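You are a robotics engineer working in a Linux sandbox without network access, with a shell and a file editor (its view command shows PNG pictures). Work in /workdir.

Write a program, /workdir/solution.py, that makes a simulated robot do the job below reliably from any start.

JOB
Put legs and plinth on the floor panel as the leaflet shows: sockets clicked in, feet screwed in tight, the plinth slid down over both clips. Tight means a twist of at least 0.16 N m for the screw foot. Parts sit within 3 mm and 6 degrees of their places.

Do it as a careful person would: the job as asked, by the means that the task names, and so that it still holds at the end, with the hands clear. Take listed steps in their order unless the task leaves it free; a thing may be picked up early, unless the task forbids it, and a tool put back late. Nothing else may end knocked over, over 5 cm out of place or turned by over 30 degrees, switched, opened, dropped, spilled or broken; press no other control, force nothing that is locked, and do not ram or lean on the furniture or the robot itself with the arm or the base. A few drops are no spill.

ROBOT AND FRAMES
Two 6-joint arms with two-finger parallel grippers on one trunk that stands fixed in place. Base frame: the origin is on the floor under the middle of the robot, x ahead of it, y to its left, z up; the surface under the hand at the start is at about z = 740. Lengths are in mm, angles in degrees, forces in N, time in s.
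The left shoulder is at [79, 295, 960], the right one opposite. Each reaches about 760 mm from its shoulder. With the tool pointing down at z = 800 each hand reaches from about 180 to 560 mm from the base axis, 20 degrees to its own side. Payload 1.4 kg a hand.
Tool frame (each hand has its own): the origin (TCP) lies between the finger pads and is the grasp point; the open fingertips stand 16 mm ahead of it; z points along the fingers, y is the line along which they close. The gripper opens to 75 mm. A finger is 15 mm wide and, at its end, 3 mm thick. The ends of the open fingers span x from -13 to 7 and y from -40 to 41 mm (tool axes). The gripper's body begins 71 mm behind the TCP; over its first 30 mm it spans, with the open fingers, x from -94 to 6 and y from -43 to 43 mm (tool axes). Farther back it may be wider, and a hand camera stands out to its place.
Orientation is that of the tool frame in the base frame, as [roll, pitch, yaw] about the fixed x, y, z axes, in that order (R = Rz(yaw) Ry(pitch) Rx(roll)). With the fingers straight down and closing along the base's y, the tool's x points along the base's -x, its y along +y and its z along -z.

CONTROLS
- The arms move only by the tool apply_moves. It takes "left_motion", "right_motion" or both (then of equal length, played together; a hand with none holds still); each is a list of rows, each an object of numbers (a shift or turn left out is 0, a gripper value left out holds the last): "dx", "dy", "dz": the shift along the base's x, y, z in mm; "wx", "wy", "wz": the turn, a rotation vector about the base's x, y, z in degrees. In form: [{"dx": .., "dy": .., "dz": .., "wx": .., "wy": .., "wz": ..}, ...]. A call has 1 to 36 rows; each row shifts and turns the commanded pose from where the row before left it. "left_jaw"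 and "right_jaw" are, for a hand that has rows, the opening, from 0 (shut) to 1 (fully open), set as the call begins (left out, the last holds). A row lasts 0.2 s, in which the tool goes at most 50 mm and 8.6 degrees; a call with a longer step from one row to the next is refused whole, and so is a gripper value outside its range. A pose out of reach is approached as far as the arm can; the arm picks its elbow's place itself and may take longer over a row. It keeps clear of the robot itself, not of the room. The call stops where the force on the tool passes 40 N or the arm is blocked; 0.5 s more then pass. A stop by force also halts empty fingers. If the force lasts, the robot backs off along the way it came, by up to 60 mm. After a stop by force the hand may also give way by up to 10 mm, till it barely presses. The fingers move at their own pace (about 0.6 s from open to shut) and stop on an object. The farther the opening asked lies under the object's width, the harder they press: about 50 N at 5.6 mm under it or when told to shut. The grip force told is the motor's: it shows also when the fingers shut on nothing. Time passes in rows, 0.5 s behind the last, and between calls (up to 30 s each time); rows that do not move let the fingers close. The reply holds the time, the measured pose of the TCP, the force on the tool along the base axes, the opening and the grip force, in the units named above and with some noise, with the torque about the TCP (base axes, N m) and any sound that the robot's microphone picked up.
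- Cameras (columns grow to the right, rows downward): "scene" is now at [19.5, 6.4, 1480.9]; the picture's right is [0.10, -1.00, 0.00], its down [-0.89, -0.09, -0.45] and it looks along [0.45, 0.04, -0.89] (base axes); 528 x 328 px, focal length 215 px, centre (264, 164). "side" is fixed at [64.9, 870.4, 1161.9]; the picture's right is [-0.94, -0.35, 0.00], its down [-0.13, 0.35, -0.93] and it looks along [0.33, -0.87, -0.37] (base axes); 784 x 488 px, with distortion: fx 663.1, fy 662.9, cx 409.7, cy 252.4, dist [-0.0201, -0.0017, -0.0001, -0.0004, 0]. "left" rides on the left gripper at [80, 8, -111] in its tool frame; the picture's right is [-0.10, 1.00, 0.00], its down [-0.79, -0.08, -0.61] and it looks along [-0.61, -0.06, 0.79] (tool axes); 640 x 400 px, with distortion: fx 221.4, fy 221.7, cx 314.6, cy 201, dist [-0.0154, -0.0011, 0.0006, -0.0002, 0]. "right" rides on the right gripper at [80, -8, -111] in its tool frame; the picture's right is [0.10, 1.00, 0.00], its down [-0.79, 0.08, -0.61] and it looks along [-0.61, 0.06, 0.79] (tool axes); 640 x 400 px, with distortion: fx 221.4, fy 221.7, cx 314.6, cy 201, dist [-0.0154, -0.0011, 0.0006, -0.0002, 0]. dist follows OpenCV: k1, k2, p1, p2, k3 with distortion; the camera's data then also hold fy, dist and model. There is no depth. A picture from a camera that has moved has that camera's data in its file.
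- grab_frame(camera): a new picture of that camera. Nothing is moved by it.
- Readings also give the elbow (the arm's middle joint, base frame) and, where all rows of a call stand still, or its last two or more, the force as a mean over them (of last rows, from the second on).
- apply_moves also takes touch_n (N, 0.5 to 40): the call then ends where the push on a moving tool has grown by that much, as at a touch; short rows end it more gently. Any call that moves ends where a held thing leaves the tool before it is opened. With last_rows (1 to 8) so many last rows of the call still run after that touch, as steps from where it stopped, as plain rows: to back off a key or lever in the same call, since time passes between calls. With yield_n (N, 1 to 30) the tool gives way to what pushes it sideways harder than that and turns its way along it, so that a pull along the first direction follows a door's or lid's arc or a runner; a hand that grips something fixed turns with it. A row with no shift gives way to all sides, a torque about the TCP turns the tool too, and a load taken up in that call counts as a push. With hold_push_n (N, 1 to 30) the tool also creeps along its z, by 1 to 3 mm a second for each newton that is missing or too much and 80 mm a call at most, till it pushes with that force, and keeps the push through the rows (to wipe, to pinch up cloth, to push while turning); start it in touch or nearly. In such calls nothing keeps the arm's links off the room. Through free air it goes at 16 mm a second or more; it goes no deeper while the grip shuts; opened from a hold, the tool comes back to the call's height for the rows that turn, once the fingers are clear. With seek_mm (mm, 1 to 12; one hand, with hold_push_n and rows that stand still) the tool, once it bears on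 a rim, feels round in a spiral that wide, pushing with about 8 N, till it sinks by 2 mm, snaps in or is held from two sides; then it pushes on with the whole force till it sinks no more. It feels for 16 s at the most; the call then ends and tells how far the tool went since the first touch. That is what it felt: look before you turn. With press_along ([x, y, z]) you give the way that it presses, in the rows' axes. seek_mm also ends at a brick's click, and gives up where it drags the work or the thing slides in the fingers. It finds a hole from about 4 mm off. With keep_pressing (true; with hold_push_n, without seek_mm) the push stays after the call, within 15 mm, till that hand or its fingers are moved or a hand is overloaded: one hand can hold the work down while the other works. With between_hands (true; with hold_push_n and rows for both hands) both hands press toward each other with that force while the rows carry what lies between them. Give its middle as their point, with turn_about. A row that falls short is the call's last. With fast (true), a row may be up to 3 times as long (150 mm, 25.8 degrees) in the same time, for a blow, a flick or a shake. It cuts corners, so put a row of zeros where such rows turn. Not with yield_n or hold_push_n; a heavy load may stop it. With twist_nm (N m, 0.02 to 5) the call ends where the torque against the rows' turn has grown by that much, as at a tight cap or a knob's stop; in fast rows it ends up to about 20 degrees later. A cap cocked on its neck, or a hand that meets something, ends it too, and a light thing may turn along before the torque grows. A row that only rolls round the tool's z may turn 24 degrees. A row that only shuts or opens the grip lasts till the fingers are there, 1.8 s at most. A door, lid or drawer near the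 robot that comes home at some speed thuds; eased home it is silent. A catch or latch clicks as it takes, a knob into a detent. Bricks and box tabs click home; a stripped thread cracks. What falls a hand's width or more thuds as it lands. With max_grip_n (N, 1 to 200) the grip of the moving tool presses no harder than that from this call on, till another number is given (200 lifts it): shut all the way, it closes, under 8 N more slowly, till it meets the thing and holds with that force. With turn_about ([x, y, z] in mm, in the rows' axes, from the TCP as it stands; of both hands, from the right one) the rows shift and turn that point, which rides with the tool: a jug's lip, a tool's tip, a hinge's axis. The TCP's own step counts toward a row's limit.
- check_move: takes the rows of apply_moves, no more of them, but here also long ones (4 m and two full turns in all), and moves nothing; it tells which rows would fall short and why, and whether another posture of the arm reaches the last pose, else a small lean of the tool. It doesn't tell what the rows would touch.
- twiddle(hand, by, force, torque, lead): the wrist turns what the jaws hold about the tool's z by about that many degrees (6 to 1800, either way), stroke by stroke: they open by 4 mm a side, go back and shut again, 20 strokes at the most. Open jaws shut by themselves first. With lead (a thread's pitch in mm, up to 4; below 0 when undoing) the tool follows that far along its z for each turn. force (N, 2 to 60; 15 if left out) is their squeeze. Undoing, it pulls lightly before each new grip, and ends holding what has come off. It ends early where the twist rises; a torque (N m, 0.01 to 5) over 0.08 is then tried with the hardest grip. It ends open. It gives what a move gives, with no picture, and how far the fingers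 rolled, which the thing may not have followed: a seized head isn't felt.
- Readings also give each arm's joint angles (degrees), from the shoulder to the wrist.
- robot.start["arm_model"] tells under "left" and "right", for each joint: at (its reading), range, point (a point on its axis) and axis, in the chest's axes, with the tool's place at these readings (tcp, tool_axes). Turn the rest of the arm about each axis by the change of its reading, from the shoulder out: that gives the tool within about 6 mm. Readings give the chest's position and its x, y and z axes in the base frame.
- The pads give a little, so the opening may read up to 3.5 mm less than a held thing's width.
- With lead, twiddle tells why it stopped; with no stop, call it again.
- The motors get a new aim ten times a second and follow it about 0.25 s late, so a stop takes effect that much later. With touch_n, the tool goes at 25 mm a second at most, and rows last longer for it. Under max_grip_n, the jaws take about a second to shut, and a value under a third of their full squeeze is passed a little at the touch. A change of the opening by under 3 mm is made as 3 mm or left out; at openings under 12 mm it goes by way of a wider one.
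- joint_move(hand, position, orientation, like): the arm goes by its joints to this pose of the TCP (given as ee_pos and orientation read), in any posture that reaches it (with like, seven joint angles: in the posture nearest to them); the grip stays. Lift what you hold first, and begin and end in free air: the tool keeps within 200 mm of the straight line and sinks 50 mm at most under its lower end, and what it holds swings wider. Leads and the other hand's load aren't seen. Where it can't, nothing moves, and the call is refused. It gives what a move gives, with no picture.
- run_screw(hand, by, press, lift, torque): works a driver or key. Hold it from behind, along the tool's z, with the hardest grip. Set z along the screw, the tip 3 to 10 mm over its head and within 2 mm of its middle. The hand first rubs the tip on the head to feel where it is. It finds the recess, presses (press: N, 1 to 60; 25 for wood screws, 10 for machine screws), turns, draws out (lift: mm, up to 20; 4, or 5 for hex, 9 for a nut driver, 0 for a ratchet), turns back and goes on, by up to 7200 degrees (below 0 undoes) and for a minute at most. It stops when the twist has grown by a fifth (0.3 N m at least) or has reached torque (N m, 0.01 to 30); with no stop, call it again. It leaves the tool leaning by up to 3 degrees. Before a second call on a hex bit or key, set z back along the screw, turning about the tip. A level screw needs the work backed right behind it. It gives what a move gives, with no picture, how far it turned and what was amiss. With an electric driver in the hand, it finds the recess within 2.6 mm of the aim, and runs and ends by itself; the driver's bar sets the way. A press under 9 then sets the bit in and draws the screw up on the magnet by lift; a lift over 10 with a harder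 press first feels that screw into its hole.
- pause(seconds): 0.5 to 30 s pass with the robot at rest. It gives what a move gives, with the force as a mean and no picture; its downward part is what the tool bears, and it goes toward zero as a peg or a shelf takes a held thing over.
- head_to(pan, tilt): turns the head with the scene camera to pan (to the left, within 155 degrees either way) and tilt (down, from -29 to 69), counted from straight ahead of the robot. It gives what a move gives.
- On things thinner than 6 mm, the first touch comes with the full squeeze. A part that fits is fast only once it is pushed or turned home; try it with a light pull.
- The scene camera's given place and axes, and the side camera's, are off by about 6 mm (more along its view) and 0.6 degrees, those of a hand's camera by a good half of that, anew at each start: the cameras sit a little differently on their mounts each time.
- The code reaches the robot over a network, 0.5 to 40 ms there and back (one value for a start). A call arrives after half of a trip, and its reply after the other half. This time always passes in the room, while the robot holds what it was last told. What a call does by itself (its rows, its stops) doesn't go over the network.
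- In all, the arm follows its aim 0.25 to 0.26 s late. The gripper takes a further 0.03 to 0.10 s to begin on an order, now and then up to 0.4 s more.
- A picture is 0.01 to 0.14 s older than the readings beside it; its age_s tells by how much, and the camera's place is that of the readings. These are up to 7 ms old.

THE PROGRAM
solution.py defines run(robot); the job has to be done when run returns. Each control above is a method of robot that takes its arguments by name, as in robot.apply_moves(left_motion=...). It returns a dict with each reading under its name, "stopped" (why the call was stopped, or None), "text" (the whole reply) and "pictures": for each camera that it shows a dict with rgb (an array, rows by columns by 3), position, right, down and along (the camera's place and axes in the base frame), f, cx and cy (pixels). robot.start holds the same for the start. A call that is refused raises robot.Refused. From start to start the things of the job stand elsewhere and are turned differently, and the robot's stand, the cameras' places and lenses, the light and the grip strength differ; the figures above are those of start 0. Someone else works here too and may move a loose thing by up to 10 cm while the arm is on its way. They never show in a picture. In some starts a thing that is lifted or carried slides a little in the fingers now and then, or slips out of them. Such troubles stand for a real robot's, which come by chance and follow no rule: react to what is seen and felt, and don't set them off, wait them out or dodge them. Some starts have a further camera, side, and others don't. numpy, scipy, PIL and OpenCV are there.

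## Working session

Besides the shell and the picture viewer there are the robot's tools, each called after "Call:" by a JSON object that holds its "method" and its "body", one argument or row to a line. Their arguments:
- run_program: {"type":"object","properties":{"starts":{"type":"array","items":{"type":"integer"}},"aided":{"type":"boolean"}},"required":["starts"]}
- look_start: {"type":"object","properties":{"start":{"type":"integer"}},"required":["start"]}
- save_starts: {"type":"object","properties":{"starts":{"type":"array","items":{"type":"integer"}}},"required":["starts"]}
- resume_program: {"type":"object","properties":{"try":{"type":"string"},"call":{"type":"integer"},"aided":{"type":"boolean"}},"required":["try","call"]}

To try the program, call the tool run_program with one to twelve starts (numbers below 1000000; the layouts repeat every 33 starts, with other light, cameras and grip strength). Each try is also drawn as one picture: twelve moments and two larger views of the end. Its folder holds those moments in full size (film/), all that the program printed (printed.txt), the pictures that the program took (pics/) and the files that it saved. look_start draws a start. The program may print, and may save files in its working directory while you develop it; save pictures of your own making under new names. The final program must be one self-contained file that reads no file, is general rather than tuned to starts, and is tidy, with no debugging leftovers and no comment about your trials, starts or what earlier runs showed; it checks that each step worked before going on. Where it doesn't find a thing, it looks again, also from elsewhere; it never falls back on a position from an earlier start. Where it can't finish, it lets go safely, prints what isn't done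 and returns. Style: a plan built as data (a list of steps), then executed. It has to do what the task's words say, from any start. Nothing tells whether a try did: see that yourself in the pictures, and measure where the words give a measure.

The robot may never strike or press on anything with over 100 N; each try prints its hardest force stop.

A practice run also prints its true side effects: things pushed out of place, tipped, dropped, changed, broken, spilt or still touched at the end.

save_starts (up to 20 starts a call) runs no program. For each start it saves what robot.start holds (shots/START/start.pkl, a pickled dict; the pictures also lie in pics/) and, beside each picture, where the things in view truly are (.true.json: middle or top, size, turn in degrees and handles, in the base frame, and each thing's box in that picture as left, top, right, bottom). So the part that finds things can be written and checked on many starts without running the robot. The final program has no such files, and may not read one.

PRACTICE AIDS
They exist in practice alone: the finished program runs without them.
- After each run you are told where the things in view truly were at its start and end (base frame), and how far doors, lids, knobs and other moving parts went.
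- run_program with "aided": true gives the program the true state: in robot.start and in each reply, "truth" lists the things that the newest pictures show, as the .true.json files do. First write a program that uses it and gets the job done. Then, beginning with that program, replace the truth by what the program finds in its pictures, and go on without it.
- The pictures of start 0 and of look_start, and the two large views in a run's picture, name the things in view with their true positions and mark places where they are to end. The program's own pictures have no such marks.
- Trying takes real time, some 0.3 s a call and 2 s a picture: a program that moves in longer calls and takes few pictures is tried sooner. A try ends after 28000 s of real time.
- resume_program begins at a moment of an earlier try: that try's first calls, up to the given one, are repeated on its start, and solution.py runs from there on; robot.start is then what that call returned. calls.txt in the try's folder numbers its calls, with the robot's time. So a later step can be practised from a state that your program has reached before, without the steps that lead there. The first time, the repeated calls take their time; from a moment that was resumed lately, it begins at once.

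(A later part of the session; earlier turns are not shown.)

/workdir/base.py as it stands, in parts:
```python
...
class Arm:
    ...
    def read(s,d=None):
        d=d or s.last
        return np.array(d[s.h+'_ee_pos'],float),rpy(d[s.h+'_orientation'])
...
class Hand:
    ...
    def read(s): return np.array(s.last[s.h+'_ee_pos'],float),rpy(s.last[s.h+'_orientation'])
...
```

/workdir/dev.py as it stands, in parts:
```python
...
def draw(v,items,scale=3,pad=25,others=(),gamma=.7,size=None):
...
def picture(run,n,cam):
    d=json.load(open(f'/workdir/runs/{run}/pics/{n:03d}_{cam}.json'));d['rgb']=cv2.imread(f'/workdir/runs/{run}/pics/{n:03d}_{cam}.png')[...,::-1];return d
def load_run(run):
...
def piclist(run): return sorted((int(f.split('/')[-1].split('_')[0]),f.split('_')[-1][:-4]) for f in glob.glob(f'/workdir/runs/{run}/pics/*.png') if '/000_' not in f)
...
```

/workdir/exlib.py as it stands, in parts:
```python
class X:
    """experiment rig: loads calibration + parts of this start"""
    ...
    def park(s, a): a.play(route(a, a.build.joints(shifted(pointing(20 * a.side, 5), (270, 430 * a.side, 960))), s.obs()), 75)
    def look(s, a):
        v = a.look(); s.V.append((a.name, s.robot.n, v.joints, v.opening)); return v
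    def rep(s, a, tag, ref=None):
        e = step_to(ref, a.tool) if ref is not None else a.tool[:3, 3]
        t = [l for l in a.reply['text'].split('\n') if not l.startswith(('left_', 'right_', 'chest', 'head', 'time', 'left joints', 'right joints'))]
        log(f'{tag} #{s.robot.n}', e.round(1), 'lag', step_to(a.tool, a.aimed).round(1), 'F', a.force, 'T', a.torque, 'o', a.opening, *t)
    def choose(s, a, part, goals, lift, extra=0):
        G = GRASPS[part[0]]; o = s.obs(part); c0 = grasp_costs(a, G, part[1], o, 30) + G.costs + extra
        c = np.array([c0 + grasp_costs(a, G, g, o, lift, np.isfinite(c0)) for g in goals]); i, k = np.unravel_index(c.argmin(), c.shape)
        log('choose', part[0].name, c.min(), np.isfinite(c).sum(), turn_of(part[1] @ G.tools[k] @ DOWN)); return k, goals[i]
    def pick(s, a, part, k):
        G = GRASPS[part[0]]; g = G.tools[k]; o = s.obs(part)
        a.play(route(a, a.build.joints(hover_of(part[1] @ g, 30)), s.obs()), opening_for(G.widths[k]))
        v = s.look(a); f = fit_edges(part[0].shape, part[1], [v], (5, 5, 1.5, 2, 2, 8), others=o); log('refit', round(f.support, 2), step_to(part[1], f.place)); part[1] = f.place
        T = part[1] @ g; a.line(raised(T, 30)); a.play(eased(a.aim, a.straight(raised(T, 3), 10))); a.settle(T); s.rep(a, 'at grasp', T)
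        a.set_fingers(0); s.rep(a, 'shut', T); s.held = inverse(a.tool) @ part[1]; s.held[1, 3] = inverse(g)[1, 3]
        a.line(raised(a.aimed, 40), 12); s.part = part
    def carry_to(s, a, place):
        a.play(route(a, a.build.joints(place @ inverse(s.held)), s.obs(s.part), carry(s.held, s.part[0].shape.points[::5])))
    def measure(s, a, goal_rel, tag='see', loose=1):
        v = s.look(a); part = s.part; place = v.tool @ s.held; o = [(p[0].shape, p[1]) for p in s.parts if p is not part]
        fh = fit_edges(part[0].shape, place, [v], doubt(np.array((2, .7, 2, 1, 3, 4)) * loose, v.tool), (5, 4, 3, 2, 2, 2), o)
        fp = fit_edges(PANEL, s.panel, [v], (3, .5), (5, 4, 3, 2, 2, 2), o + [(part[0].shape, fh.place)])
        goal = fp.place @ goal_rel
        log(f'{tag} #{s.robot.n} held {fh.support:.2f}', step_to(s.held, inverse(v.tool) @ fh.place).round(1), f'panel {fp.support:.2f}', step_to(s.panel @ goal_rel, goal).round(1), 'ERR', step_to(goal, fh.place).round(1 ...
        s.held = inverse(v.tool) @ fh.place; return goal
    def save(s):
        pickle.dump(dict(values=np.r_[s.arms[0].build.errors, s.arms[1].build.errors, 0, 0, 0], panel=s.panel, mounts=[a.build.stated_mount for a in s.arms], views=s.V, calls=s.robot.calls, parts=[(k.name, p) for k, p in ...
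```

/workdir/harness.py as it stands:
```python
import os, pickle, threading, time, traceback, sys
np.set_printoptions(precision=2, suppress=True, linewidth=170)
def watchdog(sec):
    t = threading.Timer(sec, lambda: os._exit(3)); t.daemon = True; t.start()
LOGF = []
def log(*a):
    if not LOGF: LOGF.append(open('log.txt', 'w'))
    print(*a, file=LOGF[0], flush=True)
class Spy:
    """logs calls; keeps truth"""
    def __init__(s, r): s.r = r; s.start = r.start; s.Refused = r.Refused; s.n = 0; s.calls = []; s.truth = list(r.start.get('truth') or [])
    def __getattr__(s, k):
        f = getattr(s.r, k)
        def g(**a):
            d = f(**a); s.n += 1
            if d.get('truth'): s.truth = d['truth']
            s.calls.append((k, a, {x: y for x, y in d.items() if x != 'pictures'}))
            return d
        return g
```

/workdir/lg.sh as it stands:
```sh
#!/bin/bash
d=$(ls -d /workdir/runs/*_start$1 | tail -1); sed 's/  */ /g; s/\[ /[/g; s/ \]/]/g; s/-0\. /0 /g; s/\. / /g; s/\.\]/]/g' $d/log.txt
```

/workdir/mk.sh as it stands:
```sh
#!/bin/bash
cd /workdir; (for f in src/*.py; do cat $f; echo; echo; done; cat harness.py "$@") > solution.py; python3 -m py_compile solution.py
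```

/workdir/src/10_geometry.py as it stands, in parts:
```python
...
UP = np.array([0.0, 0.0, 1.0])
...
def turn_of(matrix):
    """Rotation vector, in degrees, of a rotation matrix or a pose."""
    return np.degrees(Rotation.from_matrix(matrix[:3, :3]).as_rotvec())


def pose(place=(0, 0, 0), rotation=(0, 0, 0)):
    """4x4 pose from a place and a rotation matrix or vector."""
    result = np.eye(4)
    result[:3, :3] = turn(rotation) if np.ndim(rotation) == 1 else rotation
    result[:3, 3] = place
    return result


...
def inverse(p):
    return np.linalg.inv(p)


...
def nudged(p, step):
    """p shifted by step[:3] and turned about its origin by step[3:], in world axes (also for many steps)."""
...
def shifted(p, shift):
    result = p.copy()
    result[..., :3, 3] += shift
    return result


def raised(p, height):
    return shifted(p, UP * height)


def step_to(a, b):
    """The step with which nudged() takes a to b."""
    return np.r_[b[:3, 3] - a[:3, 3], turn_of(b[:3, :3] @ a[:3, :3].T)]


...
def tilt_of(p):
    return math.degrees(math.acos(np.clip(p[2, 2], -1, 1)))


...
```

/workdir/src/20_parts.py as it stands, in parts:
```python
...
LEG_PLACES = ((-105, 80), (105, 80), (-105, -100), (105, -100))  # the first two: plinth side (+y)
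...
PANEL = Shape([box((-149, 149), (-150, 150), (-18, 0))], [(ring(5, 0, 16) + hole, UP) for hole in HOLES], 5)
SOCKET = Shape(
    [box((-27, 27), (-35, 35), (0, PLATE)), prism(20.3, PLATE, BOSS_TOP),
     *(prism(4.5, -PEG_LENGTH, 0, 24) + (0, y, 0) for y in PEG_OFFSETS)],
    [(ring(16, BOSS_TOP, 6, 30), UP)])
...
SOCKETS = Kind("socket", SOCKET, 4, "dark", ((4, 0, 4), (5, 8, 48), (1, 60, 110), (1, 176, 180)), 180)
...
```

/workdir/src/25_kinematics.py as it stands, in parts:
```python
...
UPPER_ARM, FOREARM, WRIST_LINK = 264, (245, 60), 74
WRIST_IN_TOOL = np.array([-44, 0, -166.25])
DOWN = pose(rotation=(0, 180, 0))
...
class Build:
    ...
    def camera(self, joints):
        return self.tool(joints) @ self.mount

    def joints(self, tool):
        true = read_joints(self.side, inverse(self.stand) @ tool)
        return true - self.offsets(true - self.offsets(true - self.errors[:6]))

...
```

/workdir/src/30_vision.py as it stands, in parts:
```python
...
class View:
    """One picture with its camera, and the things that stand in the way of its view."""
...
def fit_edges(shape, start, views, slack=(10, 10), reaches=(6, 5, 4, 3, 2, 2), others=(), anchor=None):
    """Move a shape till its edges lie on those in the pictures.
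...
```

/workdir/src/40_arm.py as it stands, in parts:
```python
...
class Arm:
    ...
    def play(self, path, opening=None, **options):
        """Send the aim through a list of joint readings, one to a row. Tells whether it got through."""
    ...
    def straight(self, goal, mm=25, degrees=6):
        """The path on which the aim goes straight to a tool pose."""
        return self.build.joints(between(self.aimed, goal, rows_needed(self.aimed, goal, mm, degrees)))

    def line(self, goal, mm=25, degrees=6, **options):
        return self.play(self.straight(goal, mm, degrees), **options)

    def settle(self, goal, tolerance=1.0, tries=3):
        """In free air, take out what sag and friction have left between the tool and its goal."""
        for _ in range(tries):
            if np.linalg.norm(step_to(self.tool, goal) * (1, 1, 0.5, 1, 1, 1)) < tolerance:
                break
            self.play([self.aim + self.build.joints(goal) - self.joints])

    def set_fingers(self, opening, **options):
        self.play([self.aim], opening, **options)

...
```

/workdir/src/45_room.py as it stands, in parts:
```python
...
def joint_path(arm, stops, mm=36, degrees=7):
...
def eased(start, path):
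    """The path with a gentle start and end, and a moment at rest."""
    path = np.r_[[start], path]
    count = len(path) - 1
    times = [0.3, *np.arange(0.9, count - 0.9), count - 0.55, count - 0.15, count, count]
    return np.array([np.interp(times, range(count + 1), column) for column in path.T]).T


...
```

View /workdir/v/a.png

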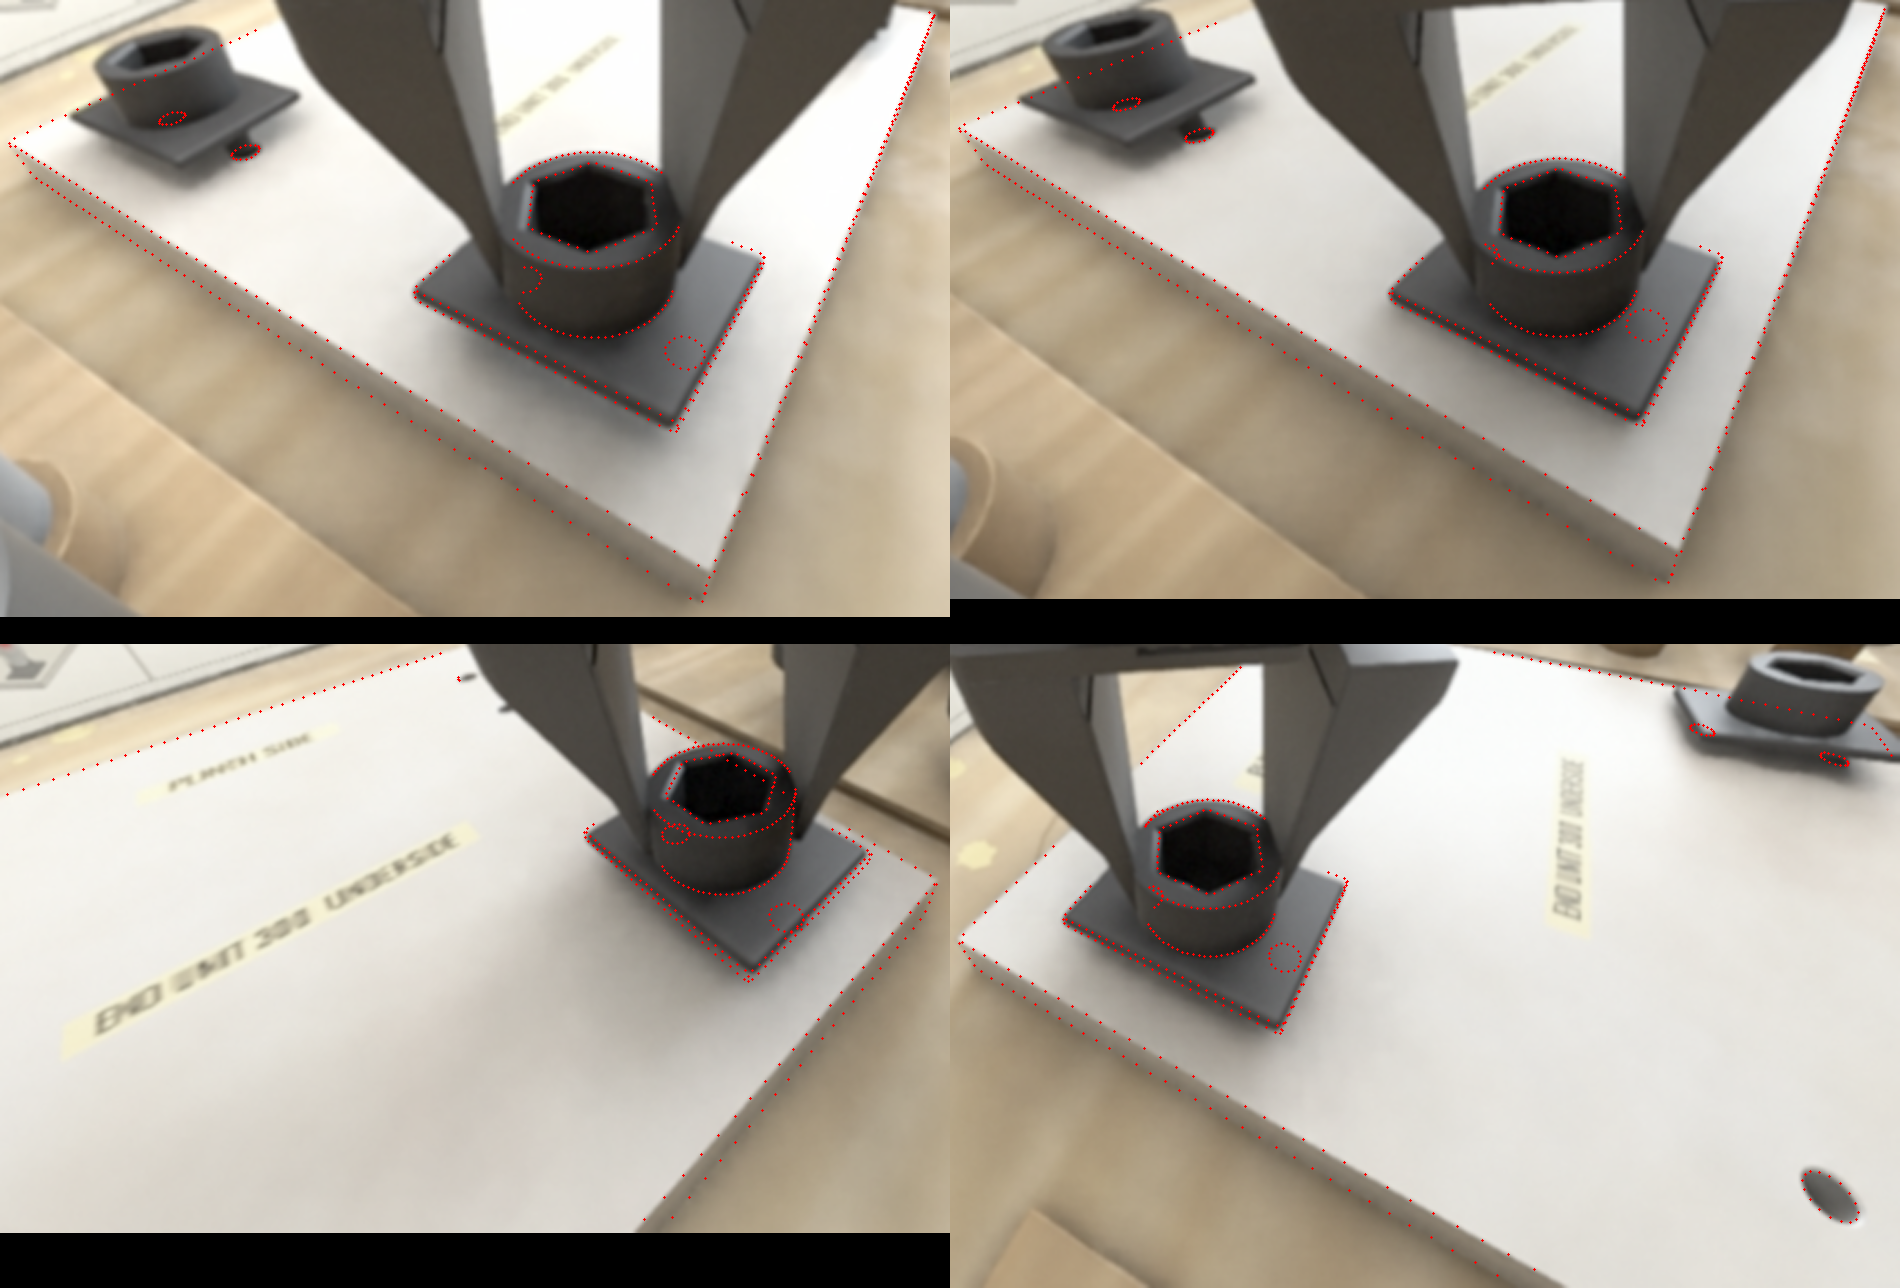

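```bash
cd /workdir; cat > t15.py <<'E'
from dims import *
arms,st,V=load_run('009_start0');n={v[1]:w for v,w in zip(st['views'],V)};print(list(n))
g=st['panel']@pose((*LEG_PLACES[2],0));ims=[]
for k in (154,159):
    v=n[k];fh=max((fit_edges(SOCKET,shifted(g,[x,y,0]),[v],(4,4),(6,5,4,3,2,2)) for x in(0,3) for y in(0,-3)),key=lambda f:f.support)
    f=fit_edges(PANEL,st['panel'],[v],(3,.5),(5,4,3,2,2,2),[(SOCKET,fh.place)]);r=inverse(f.place)@fh.place;print(r[:3,3],turn_of(r),fh.support,np.sqrt(np.diag(np.linalg.inv(fh.information))),inverse(f.place)@v.camera[:,3])
    ims.append(draw(v,[(SOCKET,fh.place)],size=640,pad=15,gamma=.5))
v=View(picture('009_start0',[n for n,c in piclist('009_start0') if c=='side'][-1],'side'));ims.append(draw(v,[(SOCKET,raised(g,0))],size=640,pad=45,gamma=.5))
v=n[85] if 85 in n else n[84];ims.append(draw(v,[(SOCKET,st['panel']@pose((*LEG_PLACES[0],10)))],size=640,pad=15,gamma=.5))
mos(ims,2)
E
python3 t15.py
```

```text
[3, 10, 13, 20, 24, 28, 37, 42, 44, 52, 55, 62, 66, 70, 79, 84, 86, 93, 96, 103, 107, 111, 120, 125, 127, 134, 136, 143, 147, 154, 159]
[-102.59  -99.25   -0.85] [ 1.13 -1.1   0.56] 0.6273691698846902 [0.17 0.29 0.31 0.52 0.42 0.35] [-194.34 -153.23  112.65    1.  ]
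[-103.77  -99.47    0.41] [ 1.19 -0.25  0.14] 0.6031005594226423 [0.17 0.31 0.51 0.74 0.44 0.35] [-193.73 -151.79  162.26    1.  ]
```

View /workdir/v/a.png

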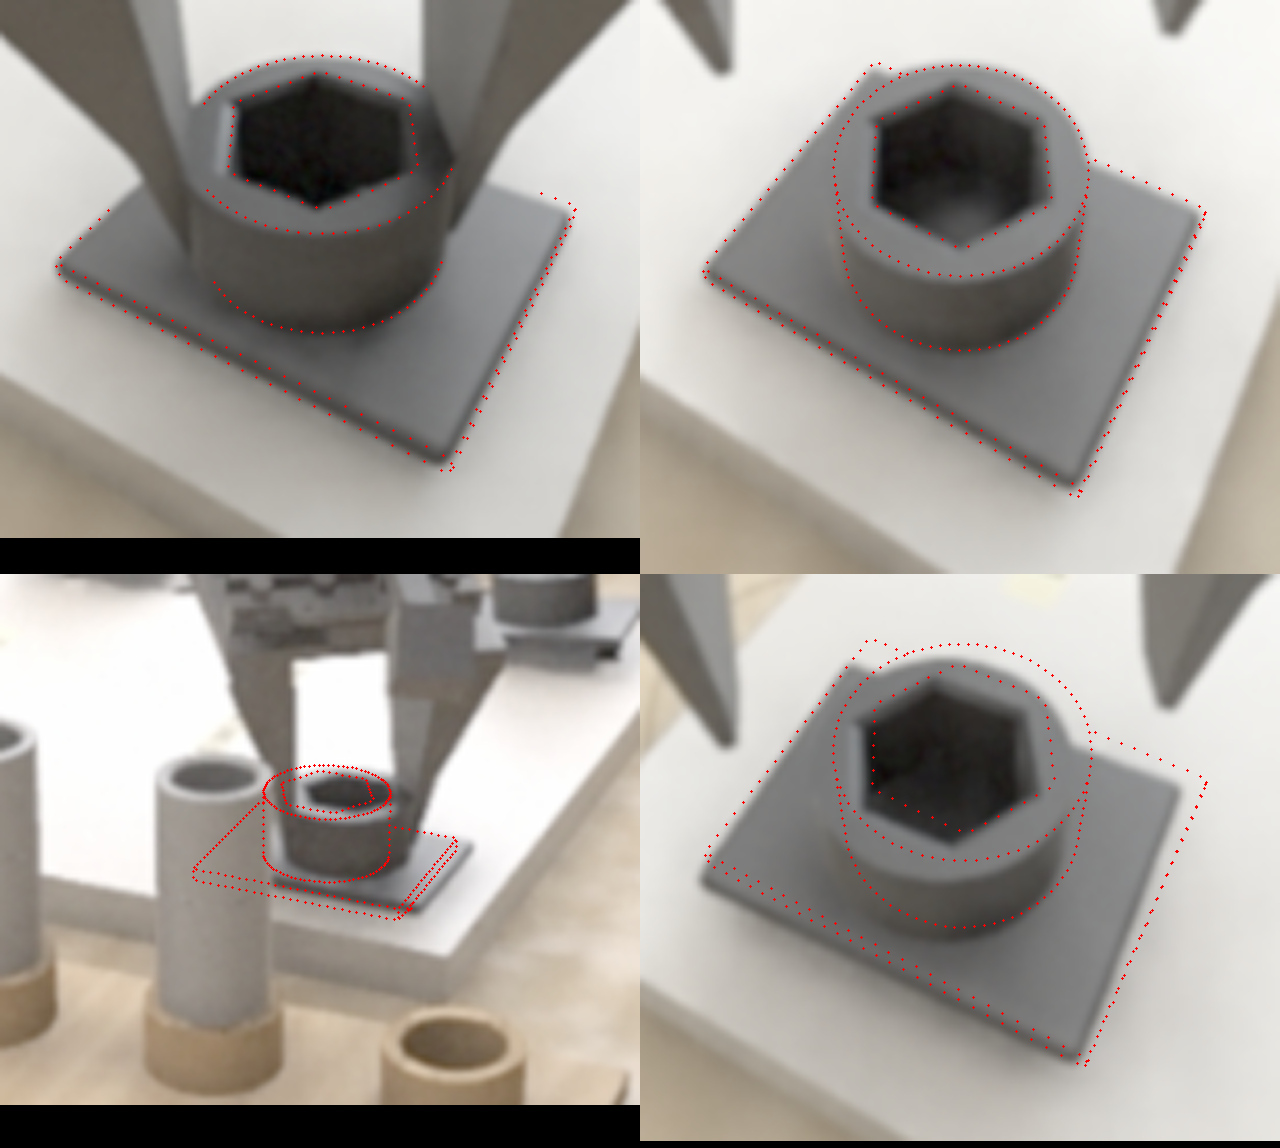

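```bash
cd /workdir; python3 - <<'E'
s=open('src/25_kinematics.py').read()
s=s.replace("WRIST_IN_TOOL =","STIFFNESS = np.array([80, 80, 80, 10, 10, 10.0])  # N m per radian\nWRIST_IN_TOOL =")
s+='''
    def strain(self, joints, point, force, torque=(0, 0, 0)):
        """By how much the joints' aims must lead for the tool to exert a force (at a point) and a torque."""
        tool = self.tool(joints)
        moment = np.cross(point - tool[:3, 3], force) / 1000 + torque
        steps = np.array([step_to(tool, moved) for moved in self.tool(joints + 0.1 * np.eye(6))]) / 0.1
        return np.degrees((np.degrees(steps[:, :3]) @ force / 1000 + steps[:, 3:] @ moment) / STIFFNESS)
'''
open('src/25_kinematics.py','w').write(s)
E
cat >> exlib.py <<'E'
    def align(s, a, rel, h0):
        g = s.panel @ rel
        s.carry_to(a, raised(g, h0 + 18)); g = s.measure(a, rel)
        a.play(eased(a.aim, a.straight(raised(g, h0 + 7) @ inverse(s.held), 6)))
        g = s.measure(a, rel, loose=.4); T = g @ inverse(s.held); a.settle(raised(T, h0 + 4), 1.0, 2); s.rep(a, 'hover', T)
        return g, T
    def search(s, a, g, T, h0, radii=(4, 7, 10, 10), yaws=(1, 2, 3, 5), load=3.5, sunk=2.5):
        a.line(raised(a.aimed, h0 - 2 - step_to(T, a.tool)[2]), 2); s.rep(a, 'touch', T)
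        A = a.aimed @ s.held; P = g[:3, 3] + UP * h0; dq = a.build.strain(a.joints, P, -load * UP); log('dq', dq)
        a.play([a.aim + dq * f for f in (.3, .6, 1, 1)]); s.rep(a, 'load', T); r0 = 0
        for r1, y in zip(radii, yaws):
            if step_to(T, a.tool)[2] < h0 - sunk: break
            t = np.arange(1, 34); r = np.r_[np.linspace(r0, r1, 31), r1 * .6, r1 * .2]
            st = np.c_[r * np.cos(t * .7), r * np.sin(t * .7), 0 * t, 0 * t, 0 * t, y * np.sin(t * .41) * np.minimum(1, (34 - t) / 5)]
            a.play(a.build.joints(nudged(A, np.r_[st, np.zeros((1, 6))]) @ inverse(s.held)) + dq); s.rep(a, f'spiral{r1}', T); r0 = max(0, r1 - 2)
        return step_to(T, a.tool)[2] < h0 - sunk
    def press(s, a, g, T, forces, lower=True):
        here = a.tool; base = a.build.joints(shifted(here, UP * (T[2, 3] - here[2, 3]))); P = (here @ s.held)[:3, 3]
        for f in forces:
            q = base + a.build.strain(base, P, -f * UP); ok = a.play(joint_path(a, [a.aim, q], 12, 3)); s.rep(a, f'press{f}', T)
            if not ok or 'heard' in a.reply['text']: break
    def release(s, a, T, w):
        a.play(joint_path(a, [a.aim, a.joints], 25, 5)); a.play([a.joints]); s.rep(a, 'unload', T); a.set_fingers(w); s.rep(a, 'open', T); a.line(raised(a.aimed, 50))
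E
cat > e3.py <<'E'
def run(robot):
    watchdog(2500); robot = Spy(robot); x = X(robot); a = x.arms[0]
    try:
        x.park(x.arms[1])
        socks = [p for p in x.parts if p[0] is SOCKETS]
        for leg, part in zip((1, 0, 3, 2), sorted(socks, key=lambda p: tilt_of(p[1]))):
            rels = [pose((*LEG_PLACES[leg], 0), (0, 0, y)) for y in (0, 180)]
            k, g = x.choose(a, part, [x.panel @ r for r in rels], 20); rel = inverse(x.panel) @ g
            x.pick(a, part, k); g, T = x.align(a, rel, 10)
            ok = x.search(a, g, T, 10); x.measure(a, rel, loose=.4)
            if ok: x.press(a, g, T, (8, 14, 20, 25, 30, 34, 38))
            x.release(a, T, 60); part[1] = x.panel @ rel; x.look(a)
        x.park(a)
    except Exception: log(traceback.format_exc())
    x.save()
E
./mk.sh exlib.py e3.py
```

```text
(no output)
```

Call:
{"method": "run_program", "body": {
  "starts": [0],
  "aided": true
}}

```text
start 0: the program ran to its end; ended at 214 s after 110 calls; force stops 0; side effects: none; picture: runs/010_start0/film.png
truly, at the start (base frame, mm): floor panel middle [418.0, -4.0, 749.0], turned -92.0 degrees; leg tube middle [217.0, 418.0, 794.0], turned -140.0 degrees; plinth clip middle [512.0, -229.0, 756.0], turned 141.0 degrees; leg tube middle [324.0, 222.0, 795.0], turned -90.0 degrees; plinth clip middle [523.0, -325.0, 753.0], turned 41.0 degrees; leg tube middle [396.0, 222.0, 795.0], turned -90.0 degrees; leg tube middle [553.0, 254.0, 785.0], turned 9.0 degrees; short plinth middle [360.0, -403.0, 799.0], turned 0.0 degrees; leg socket middle [346.0, 405.0, 767.0], turned -156.0 degrees; leg socket middle [482.0, 408.0, 767.0], turned -50.0 degrees; leg socket middle [295.0, 308.0, 768.0], turned -90.0 degrees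; leg socket middle [404.0, 303.0, 768.0], turned 12.0 degrees; screw foot middle [268.0, -223.0, 771.0], turned -90.0 degrees; screw foot middle [313.0, -313.0, 770.0], turned -83.0 degrees; screw foot middle [355.0, -223.0, 771.0], turned -90.0 degrees; screw foot middle [414.0, -304.0, 770.0], turned -173.0 degrees
truly, at the end (base frame, mm): floor panel middle [419.0, -4.0, 749.0], turned -92.0 degrees; leg tube middle [217.0, 418.0, 794.0], turned -140.0 degrees; plinth clip middle [512.0, -229.0, 756.0], turned 141.0 degrees; leg tube middle [324.0, 222.0, 795.0], turned -90.0 degrees; plinth clip middle [523.0, -325.0, 753.0], turned 41.0 degrees; leg tube middle [396.0, 222.0, 795.0], turned -90.0 degrees; leg tube middle [553.0, 254.0, 785.0], turned 9.0 degrees; short plinth middle [360.0, -403.0, 799.0], turned 0.0 degrees; leg socket middle [323.0, 105.0, 766.0], turned 88.0 degrees; leg socket middle [314.0, -105.0, 766.0], turned -92.0 degrees; leg socket middle [497.0, -109.0, 773.0], turned -104.0 degrees; leg socket middle [500.0, 107.0, 776.0], turned -91.0 degrees; screw foot middle [268.0, -223.0, 771.0], turned -90.0 degrees; screw foot middle [313.0, -313.0, 770.0], turned -83.0 degrees; screw foot middle [355.0, -223.0, 771.0], turned -90.0 degrees; screw foot middle [414.0, -304.0, 770.0], turned -173.0 degrees
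```

```bash
cd /workdir; ./lg.sh 0 | grep -v "^refit\|^at grasp\|^open" | cut -c1-260
```

```text
choose socket 8.408771411679579 2 [-26.86 -33.09 -76.58]
shut #7 [0.1 -0.6 0.5 -0.3 0.3 0.1] lag [0.1 -0.4 -0.9 0.1 -0.2 0] F [0.5 0.2 0.8] T [0.06 -0.03 -0.01] o 40.9
see #10 held 0.31 [-1.1 0.3 -0.6 0.1 -2.1 3] panel 0.86 [2.1 -2.2 -0.3 -0.1 0.1 0.1] ERR [-2.4 2.9 30.1 -1.7 -2.2 -2.4]
see #12 held 0.31 [0 0 -0.1 0 0 0.1] panel 0.85 [2.1 -4.2 -0.2 -0.1 0.2 -0.2] ERR [0.9 2.9 17.9 0 -0.2 0.1]
hover #14 [-0.8 -1 12.3 0.1 0 0] lag [0.1 -1.2 -0.8 -0.1 0.1 -0.1] F [-1.4 0.7 -0.2] T [0 0 -0.01] o 39.1
touch #15 [-1.3 -2.2 10.5 0 -0.1 -0.1] lag [0.6 0 -3.4 0 0.2 0.1] F [-4.1 3 0.3] T [-0.03 0.01 -0.04] o 39.1
dq [0.02 1.48 0.84 1.71 0.96 -0.02]
load #16 [-0.2 -2.2 9.6 0 -0.3 0.2] lag [-10.4 11 -25 3.1 3.1 0.2] F [0.1 -1 4] T [-0.04 -0.12 0.02] o 39.1
spiral4 #17 [0.8 -2.5 9.1 0.1 -1 -0.3] lag [-11.4 11.3 -24.6 3.1 3.7 0.8] F [-1.5 2.1 3.3] T [-0.03 -0.13 -0.01] o 38.9
spiral7 #18 [-2.6 1.9 10 0.8 0.3 0.5] lag [-8 6.9 -25.4 2.3 2.5 -0.1] F [-1.4 2.8 5.1] T [-0.03 -0.12 0.02] o 37.3
spiral10 #19 [-1.3 3.8 6.8 1 0.7 0.8] lag [-9.3 5 -22.2 2.1 2.1 -0.4] F [0.2 1.3 4.8] T [0.07 0.08 0.1] o 37.1
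see #20 held 0.23 [-0.7 0 -0.4 0 0.6 1.9] panel 0.83 [1.5 -4.7 -0.8 0.1 0.2 -0.2] ERR [0.1 5.6 7.1 1.5 -0.4 -0.6]
press8 #21 [-2.2 6 5.1 1.2 1 1.4] lag [-22 24.9 -53.9 6.8 5.5 0.3] F [-2.1 2.1 9.3] T [-0.03 0.13 0.01] o 37.1
press14 #22 [-3.1 7.3 3.8 1.8 1.6 1.7] lag [-41.1 45 -85.3 11.5 9.2 0.4] F [0 1.5 15.4] T [-0.05 0.24 0] o 37.1
press20 #23 [-3.1 6.4 2.7 0.3 2.8 1.7] lag [0 0 0 0 0 0] F [3 -1.9 1.3] T [-0.06 0.08 -0.01] o 37.1 stops so far: 1 stopped in row 4 (left hand): the arm was blocked; the commanded pose is now the measured one
unload #25 [0.2 4.6 7.9 0.3 1.4 1.9] lag [-0.7 0.1 -1.3 -0.5 0.7 -0.2] F [3.4 -1.7 -0.4] T [-0.02 -0.02 0.02] o 37.1 stops so far: 1
choose socket 4.558278915588446 163 [4.45 -10.48 51.91]
shut #35 [-0.1 -0.4 -1.2 0 0 -0.1] lag [2 -4.6 1.5 0.8 -1.4 0.3] F [-0.3 1 0.9] T [0 0.01 0] o 38.0 stops so far: 1
see #38 held 0.61 [-0.7 0.1 0.1 -0.2 -2.5 -3.5] panel 0.73 [2.3 -3.1 -0.6 0 0.1 -0.2] ERR [-5.6 9.6 31.2 -0.5 -1 3.8]
see #40 held 0.62 [0.1 0 -0.1 0 0 -0.1] panel 0.46 [2.1 -0.8 -0.1 -0.1 0.1 0] ERR [-1.9 2.9 15.9 1.4 0.3 -0]
hover #42 [0.4 -1.7 15.8 -0.2 0.1 -0] lag [3.3 -2.2 1 -1.6 -0.4 0.2] F [3.4 -1.2 -0.5] T [0.02 0.01 0.05] o 38.0 stops so far: 1
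touch #43 [1.6 -1.5 10.4 -0.3 -0.3 -0] lag [2 -2.5 -1.4 -1.5 0 0.2] F [-0.1 0 0.6] T [0.02 0.01 0.01] o 37.8 stops so far: 1
dq [0.01 1.21 0.6 -0.19 -0.22 0]
load #44 [0.4 -2.6 9.7 -0.2 -0.2 -0.2] lag [-2.2 0.5 -13.5 -1.2 1.4 0.4] F [3.3 -0.7 4.8] T [-0.05 -0.11 -0.02] o 37.8 stops so far: 1
spiral4 #45 [1 -1.5 9.2 -0.4 -0.2 -0] lag [-2.8 -0.7 -13 -1 1.4 0.2] F [-2.2 1.1 3] T [0.01 -0.1 -0.02] o 37.6 stops so far: 1
spiral7 #46 [1.4 -1.3 9.8 0 0 0.2] lag [-3.2 -0.8 -13.6 -1.4 1.2 -0] F [3.4 -0.4 3.8] T [0.01 -0.11 -0.01] o 37.6 stops so far: 1
spiral10 #47 [1.9 -0.3 9.3 -0.3 -0.3 0.2] lag [-3.7 -1.9 -13.1 -1.1 1.5 -0] F [-2.3 1.5 2.3] T [-0.02 -0.07 -0.04] o 37.6 stops so far: 1
spiral10 #48 [0.4 -0.9 9.5 0 0.4 0.3] lag [-2.1 -1.2 -13.3 -1.4 0.8 -0.1] F [-1.2 0 5.1] T [-0.02 -0.15 0.03] o 37.4 stops so far: 1
see #49 held 0.59 [0 0 -0.1 -0.1 -0.4 -1.1] panel 0.74 [2.5 -2.2 -0.8 0.1 0.2 -0.1] ERR [-0.2 1.8 10.2 -0.5 0.1 1.5]
unload #51 [-1.8 3.3 10.2 2 0.1 -0.1] lag [1.1 -2.2 -0.1 -1.1 0.1 0.2] F [0 -0.3 0.9] T [-0.02 -0.01 0.03] o 37.4 stops so far: 1
choose socket 3.4888081467617753 249 [2.41 -11.51 -0.4]
shut #62 [-0.4 0 -0.5 -0.1 0.1 0.1] lag [2.5 -3.1 4.5 -0.8 -1.9 0.3] F [0.9 0.2 1] T [0 0 0.01] o 41.0 stops so far: 1
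see #65 held 0.51 [-0.9 0.1 1 -0.2 -4.6 -1.5] panel 0.59 [1.1 -0.7 0.7 -0.1 0.1 -0.1] ERR [-3.1 3.5 27.3 -1.9 -2.8 1.5]
see #67 held 0.51 [0 0 0 0 -0.1 0] panel 0.61 [1.7 -0.8 0.2 0 0.1 0] ERR [-3.2 4.4 16.3 1.4 0.3 -0.1]
hover #68 [0.4 -0.7 14.1 0.2 -0.1 -0.3] lag [1.9 -2.9 1.1 -1.7 -0.4 0.3] F [-1.6 0.2 -0.3] T [0.05 0 0.01] o 41.0 stops so far: 1
touch #69 [0.4 -1.1 11 0 -0.3 -0.3] lag [2 -2.5 -2 -1.5 -0.2 0.3] F [-0.4 -0.1 0.4] T [-0.01 0.02 0.03] o 41.0 stops so far: 1
dq [0.02 1.17 0.61 0 0.03 0]
load #70 [0.7 -0.5 9.4 0 -0.1 -0.3] lag [-2.1 2.5 -12.4 0 0.6 0.3] F [0.4 -1 4.8] T [-0.01 -0.11 0.01] o 41.0 stops so far: 1
spiral4 #71 [0.4 -0.8 9.3 0.2 -0.1 -0.2] lag [-1.8 2.8 -12.4 -0.2 0.6 0.2] F [-0.5 -0.9 4.9] T [0 -0.13 -0.02] o 41.0 stops so far: 1
spiral7 #72 [0.5 -0.9 9.2 0 -0.2 0] lag [-1.9 2.9 -12.2 0 0.7 -0] F [-1.9 1.6 2.8] T [-0.01 -0.08 0.01] o 41.0 stops so far: 1
spiral10 #73 [0 -1.6 3.6 0 0.3 -0.9] lag [-1.4 3.7 -6.6 0 0.2 1] F [-1.6 2 2.5] T [-0.08 -0.14 -0.19] o 40.9 stops so far: 1
see #74 held 0.52 [-0.3 -0.1 -0.2 -0.1 -1.6 -1.1] panel 0.61 [2.1 0.3 0.2 0 0 0.1] ERR [0.1 -1.8 3.8 -1.2 -0.5 0.2]
press8 #75 [-1.6 -2 2.7 0.7 0.5 -1.3] lag [-6.7 15.3 -29.6 2.6 2 0.4] F [-2.1 1.1 8.1] T [-0.05 -0.15 -0.06] o 40.9 stops so far: 1
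press14 #76 [-1.4 -1.5 0.4 0.8 0.6 -1.3] lag [-13.7 25.7 -46.6 5.1 3.4 0.4] F [0.4 -0.5 13.7] T [-0.07 -0.05 -0.06] o 40.9 stops so far: 1
press20 #77 [-0.8 0.1 -2.9 0.8 0.5 -1.5] lag [-21.9 35.7 -61.9 7.5 5 0.6] F [-0.4 2.5 18.8] T [-0.32 -0.03 -0.18] o 40.7 heard: snap stops so far: 1
unload #79 [-1.8 -3 -0.3 1.1 1.1 -2] lag [0.3 0.4 -0.3 -0.5 -0.5 0.2] F [4.2 -1.5 -0.3] T [-0.18 0.3 -0.06] o 40.7 stops so far: 1
choose socket 4.1900590243784235 179 [11.69 10.64 60.86]
shut #90 [-0.8 -0.3 -1 0.1 0 0.1] lag [4.3 -3 3.3 1.1 -2 -0.1] F [-0.6 -0.7 0.8] T [-0.04 -0.02 0] o 38.9 stops so far: 1
see #93 held 0.51 [-1.7 0.4 0.2 0.4 -3.2 -0.3] panel 0.49 [1.3 -1.4 0.6 0.1 0 -0.1] ERR [-1 5.7 27.5 -1.5 -1.3 0.4]
see #95 held 0.53 [0 0.1 -0.1 0.1 -0.1 -0] panel 0.50 [1.7 -1.6 0.2 0 -0.1 -0.1] ERR [-2.4 6 16.6 1.1 0.7 0]
hover #97 [-0.9 -0.3 12.8 0.3 0.2 -0] lag [3.2 -4 2.1 -2 -0.7 0.1] F [1 -0.6 -0.1] T [0.02 0.01 -0.02] o 38.9 stops so far: 1
touch #98 [0.8 -2.2 10 -0.1 -0.2 -0.1] lag [1.5 -2.1 0.1 -1.6 -0.3 0.1] F [0.5 -0.7 0.1] T [-0.03 0 0] o 38.9 stops so far: 1
dq [0.01 0.81 0.5 0.18 -0.1 0.02]
load #99 [0.9 -1.3 8.8 -0.2 -0.4 -1] lag [-4.1 0.5 -4.9 -0.8 1.2 1] F [0.2 -0.1 1.5] T [-0.01 -0.01 -0.19] o 38.9 stops so far: 1
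spiral4 #100 [0.6 -1.5 6.7 -0.1 -0.4 -1.2] lag [-3.8 0.8 -2.8 -0.9 1.1 1.2] F [-0.9 0.7 0.1] T [-0.03 0 -0.18] o 38.9 stops so far: 1
see #101 held 0.51 [0.1 0 -0.1 0.1 0 -0.1] panel 0.52 [2.2 -1.2 -0.5 -0.1 -0.1 0.2] ERR [0.6 -0.7 7.2 0 -0.3 -1.4]
press8 #102 [0.5 -1 4.5 0.3 -0.4 -1.6] lag [-13.1 9.6 -18.1 1.5 2.9 0.4] F [0.2 0 12.2] T [-0.06 -0.08 0.03] o 38.9 stops so far: 1
press14 #103 [0.2 -0.8 2.7 0.5 -0.3 -1.6] lag [-22.9 16.3 -25.8 2.7 5 0.4] F [0.4 -0.3 14.3] T [-0.06 -0.02 0] o 38.9 stops so far: 1
press20 #104 [-0.5 0.4 -0.1 0.8 -0.1 -1.8] lag [-32.6 21.9 -31.8 3.7 6.9 0.6] F [1.3 0.6 20.5] T [-0.47 0.18 -0.06] o 38.5 heard: snap stops so far: 1
unload #106 [-0.3 -2.4 0.6 0.9 0.3 -2] lag [0.2 0.1 0.1 -0.2 -0.2 0] F [0.4 1 0.4] T [-0.37 0.17 -0.09] o 38.5 stops so far: 1
```

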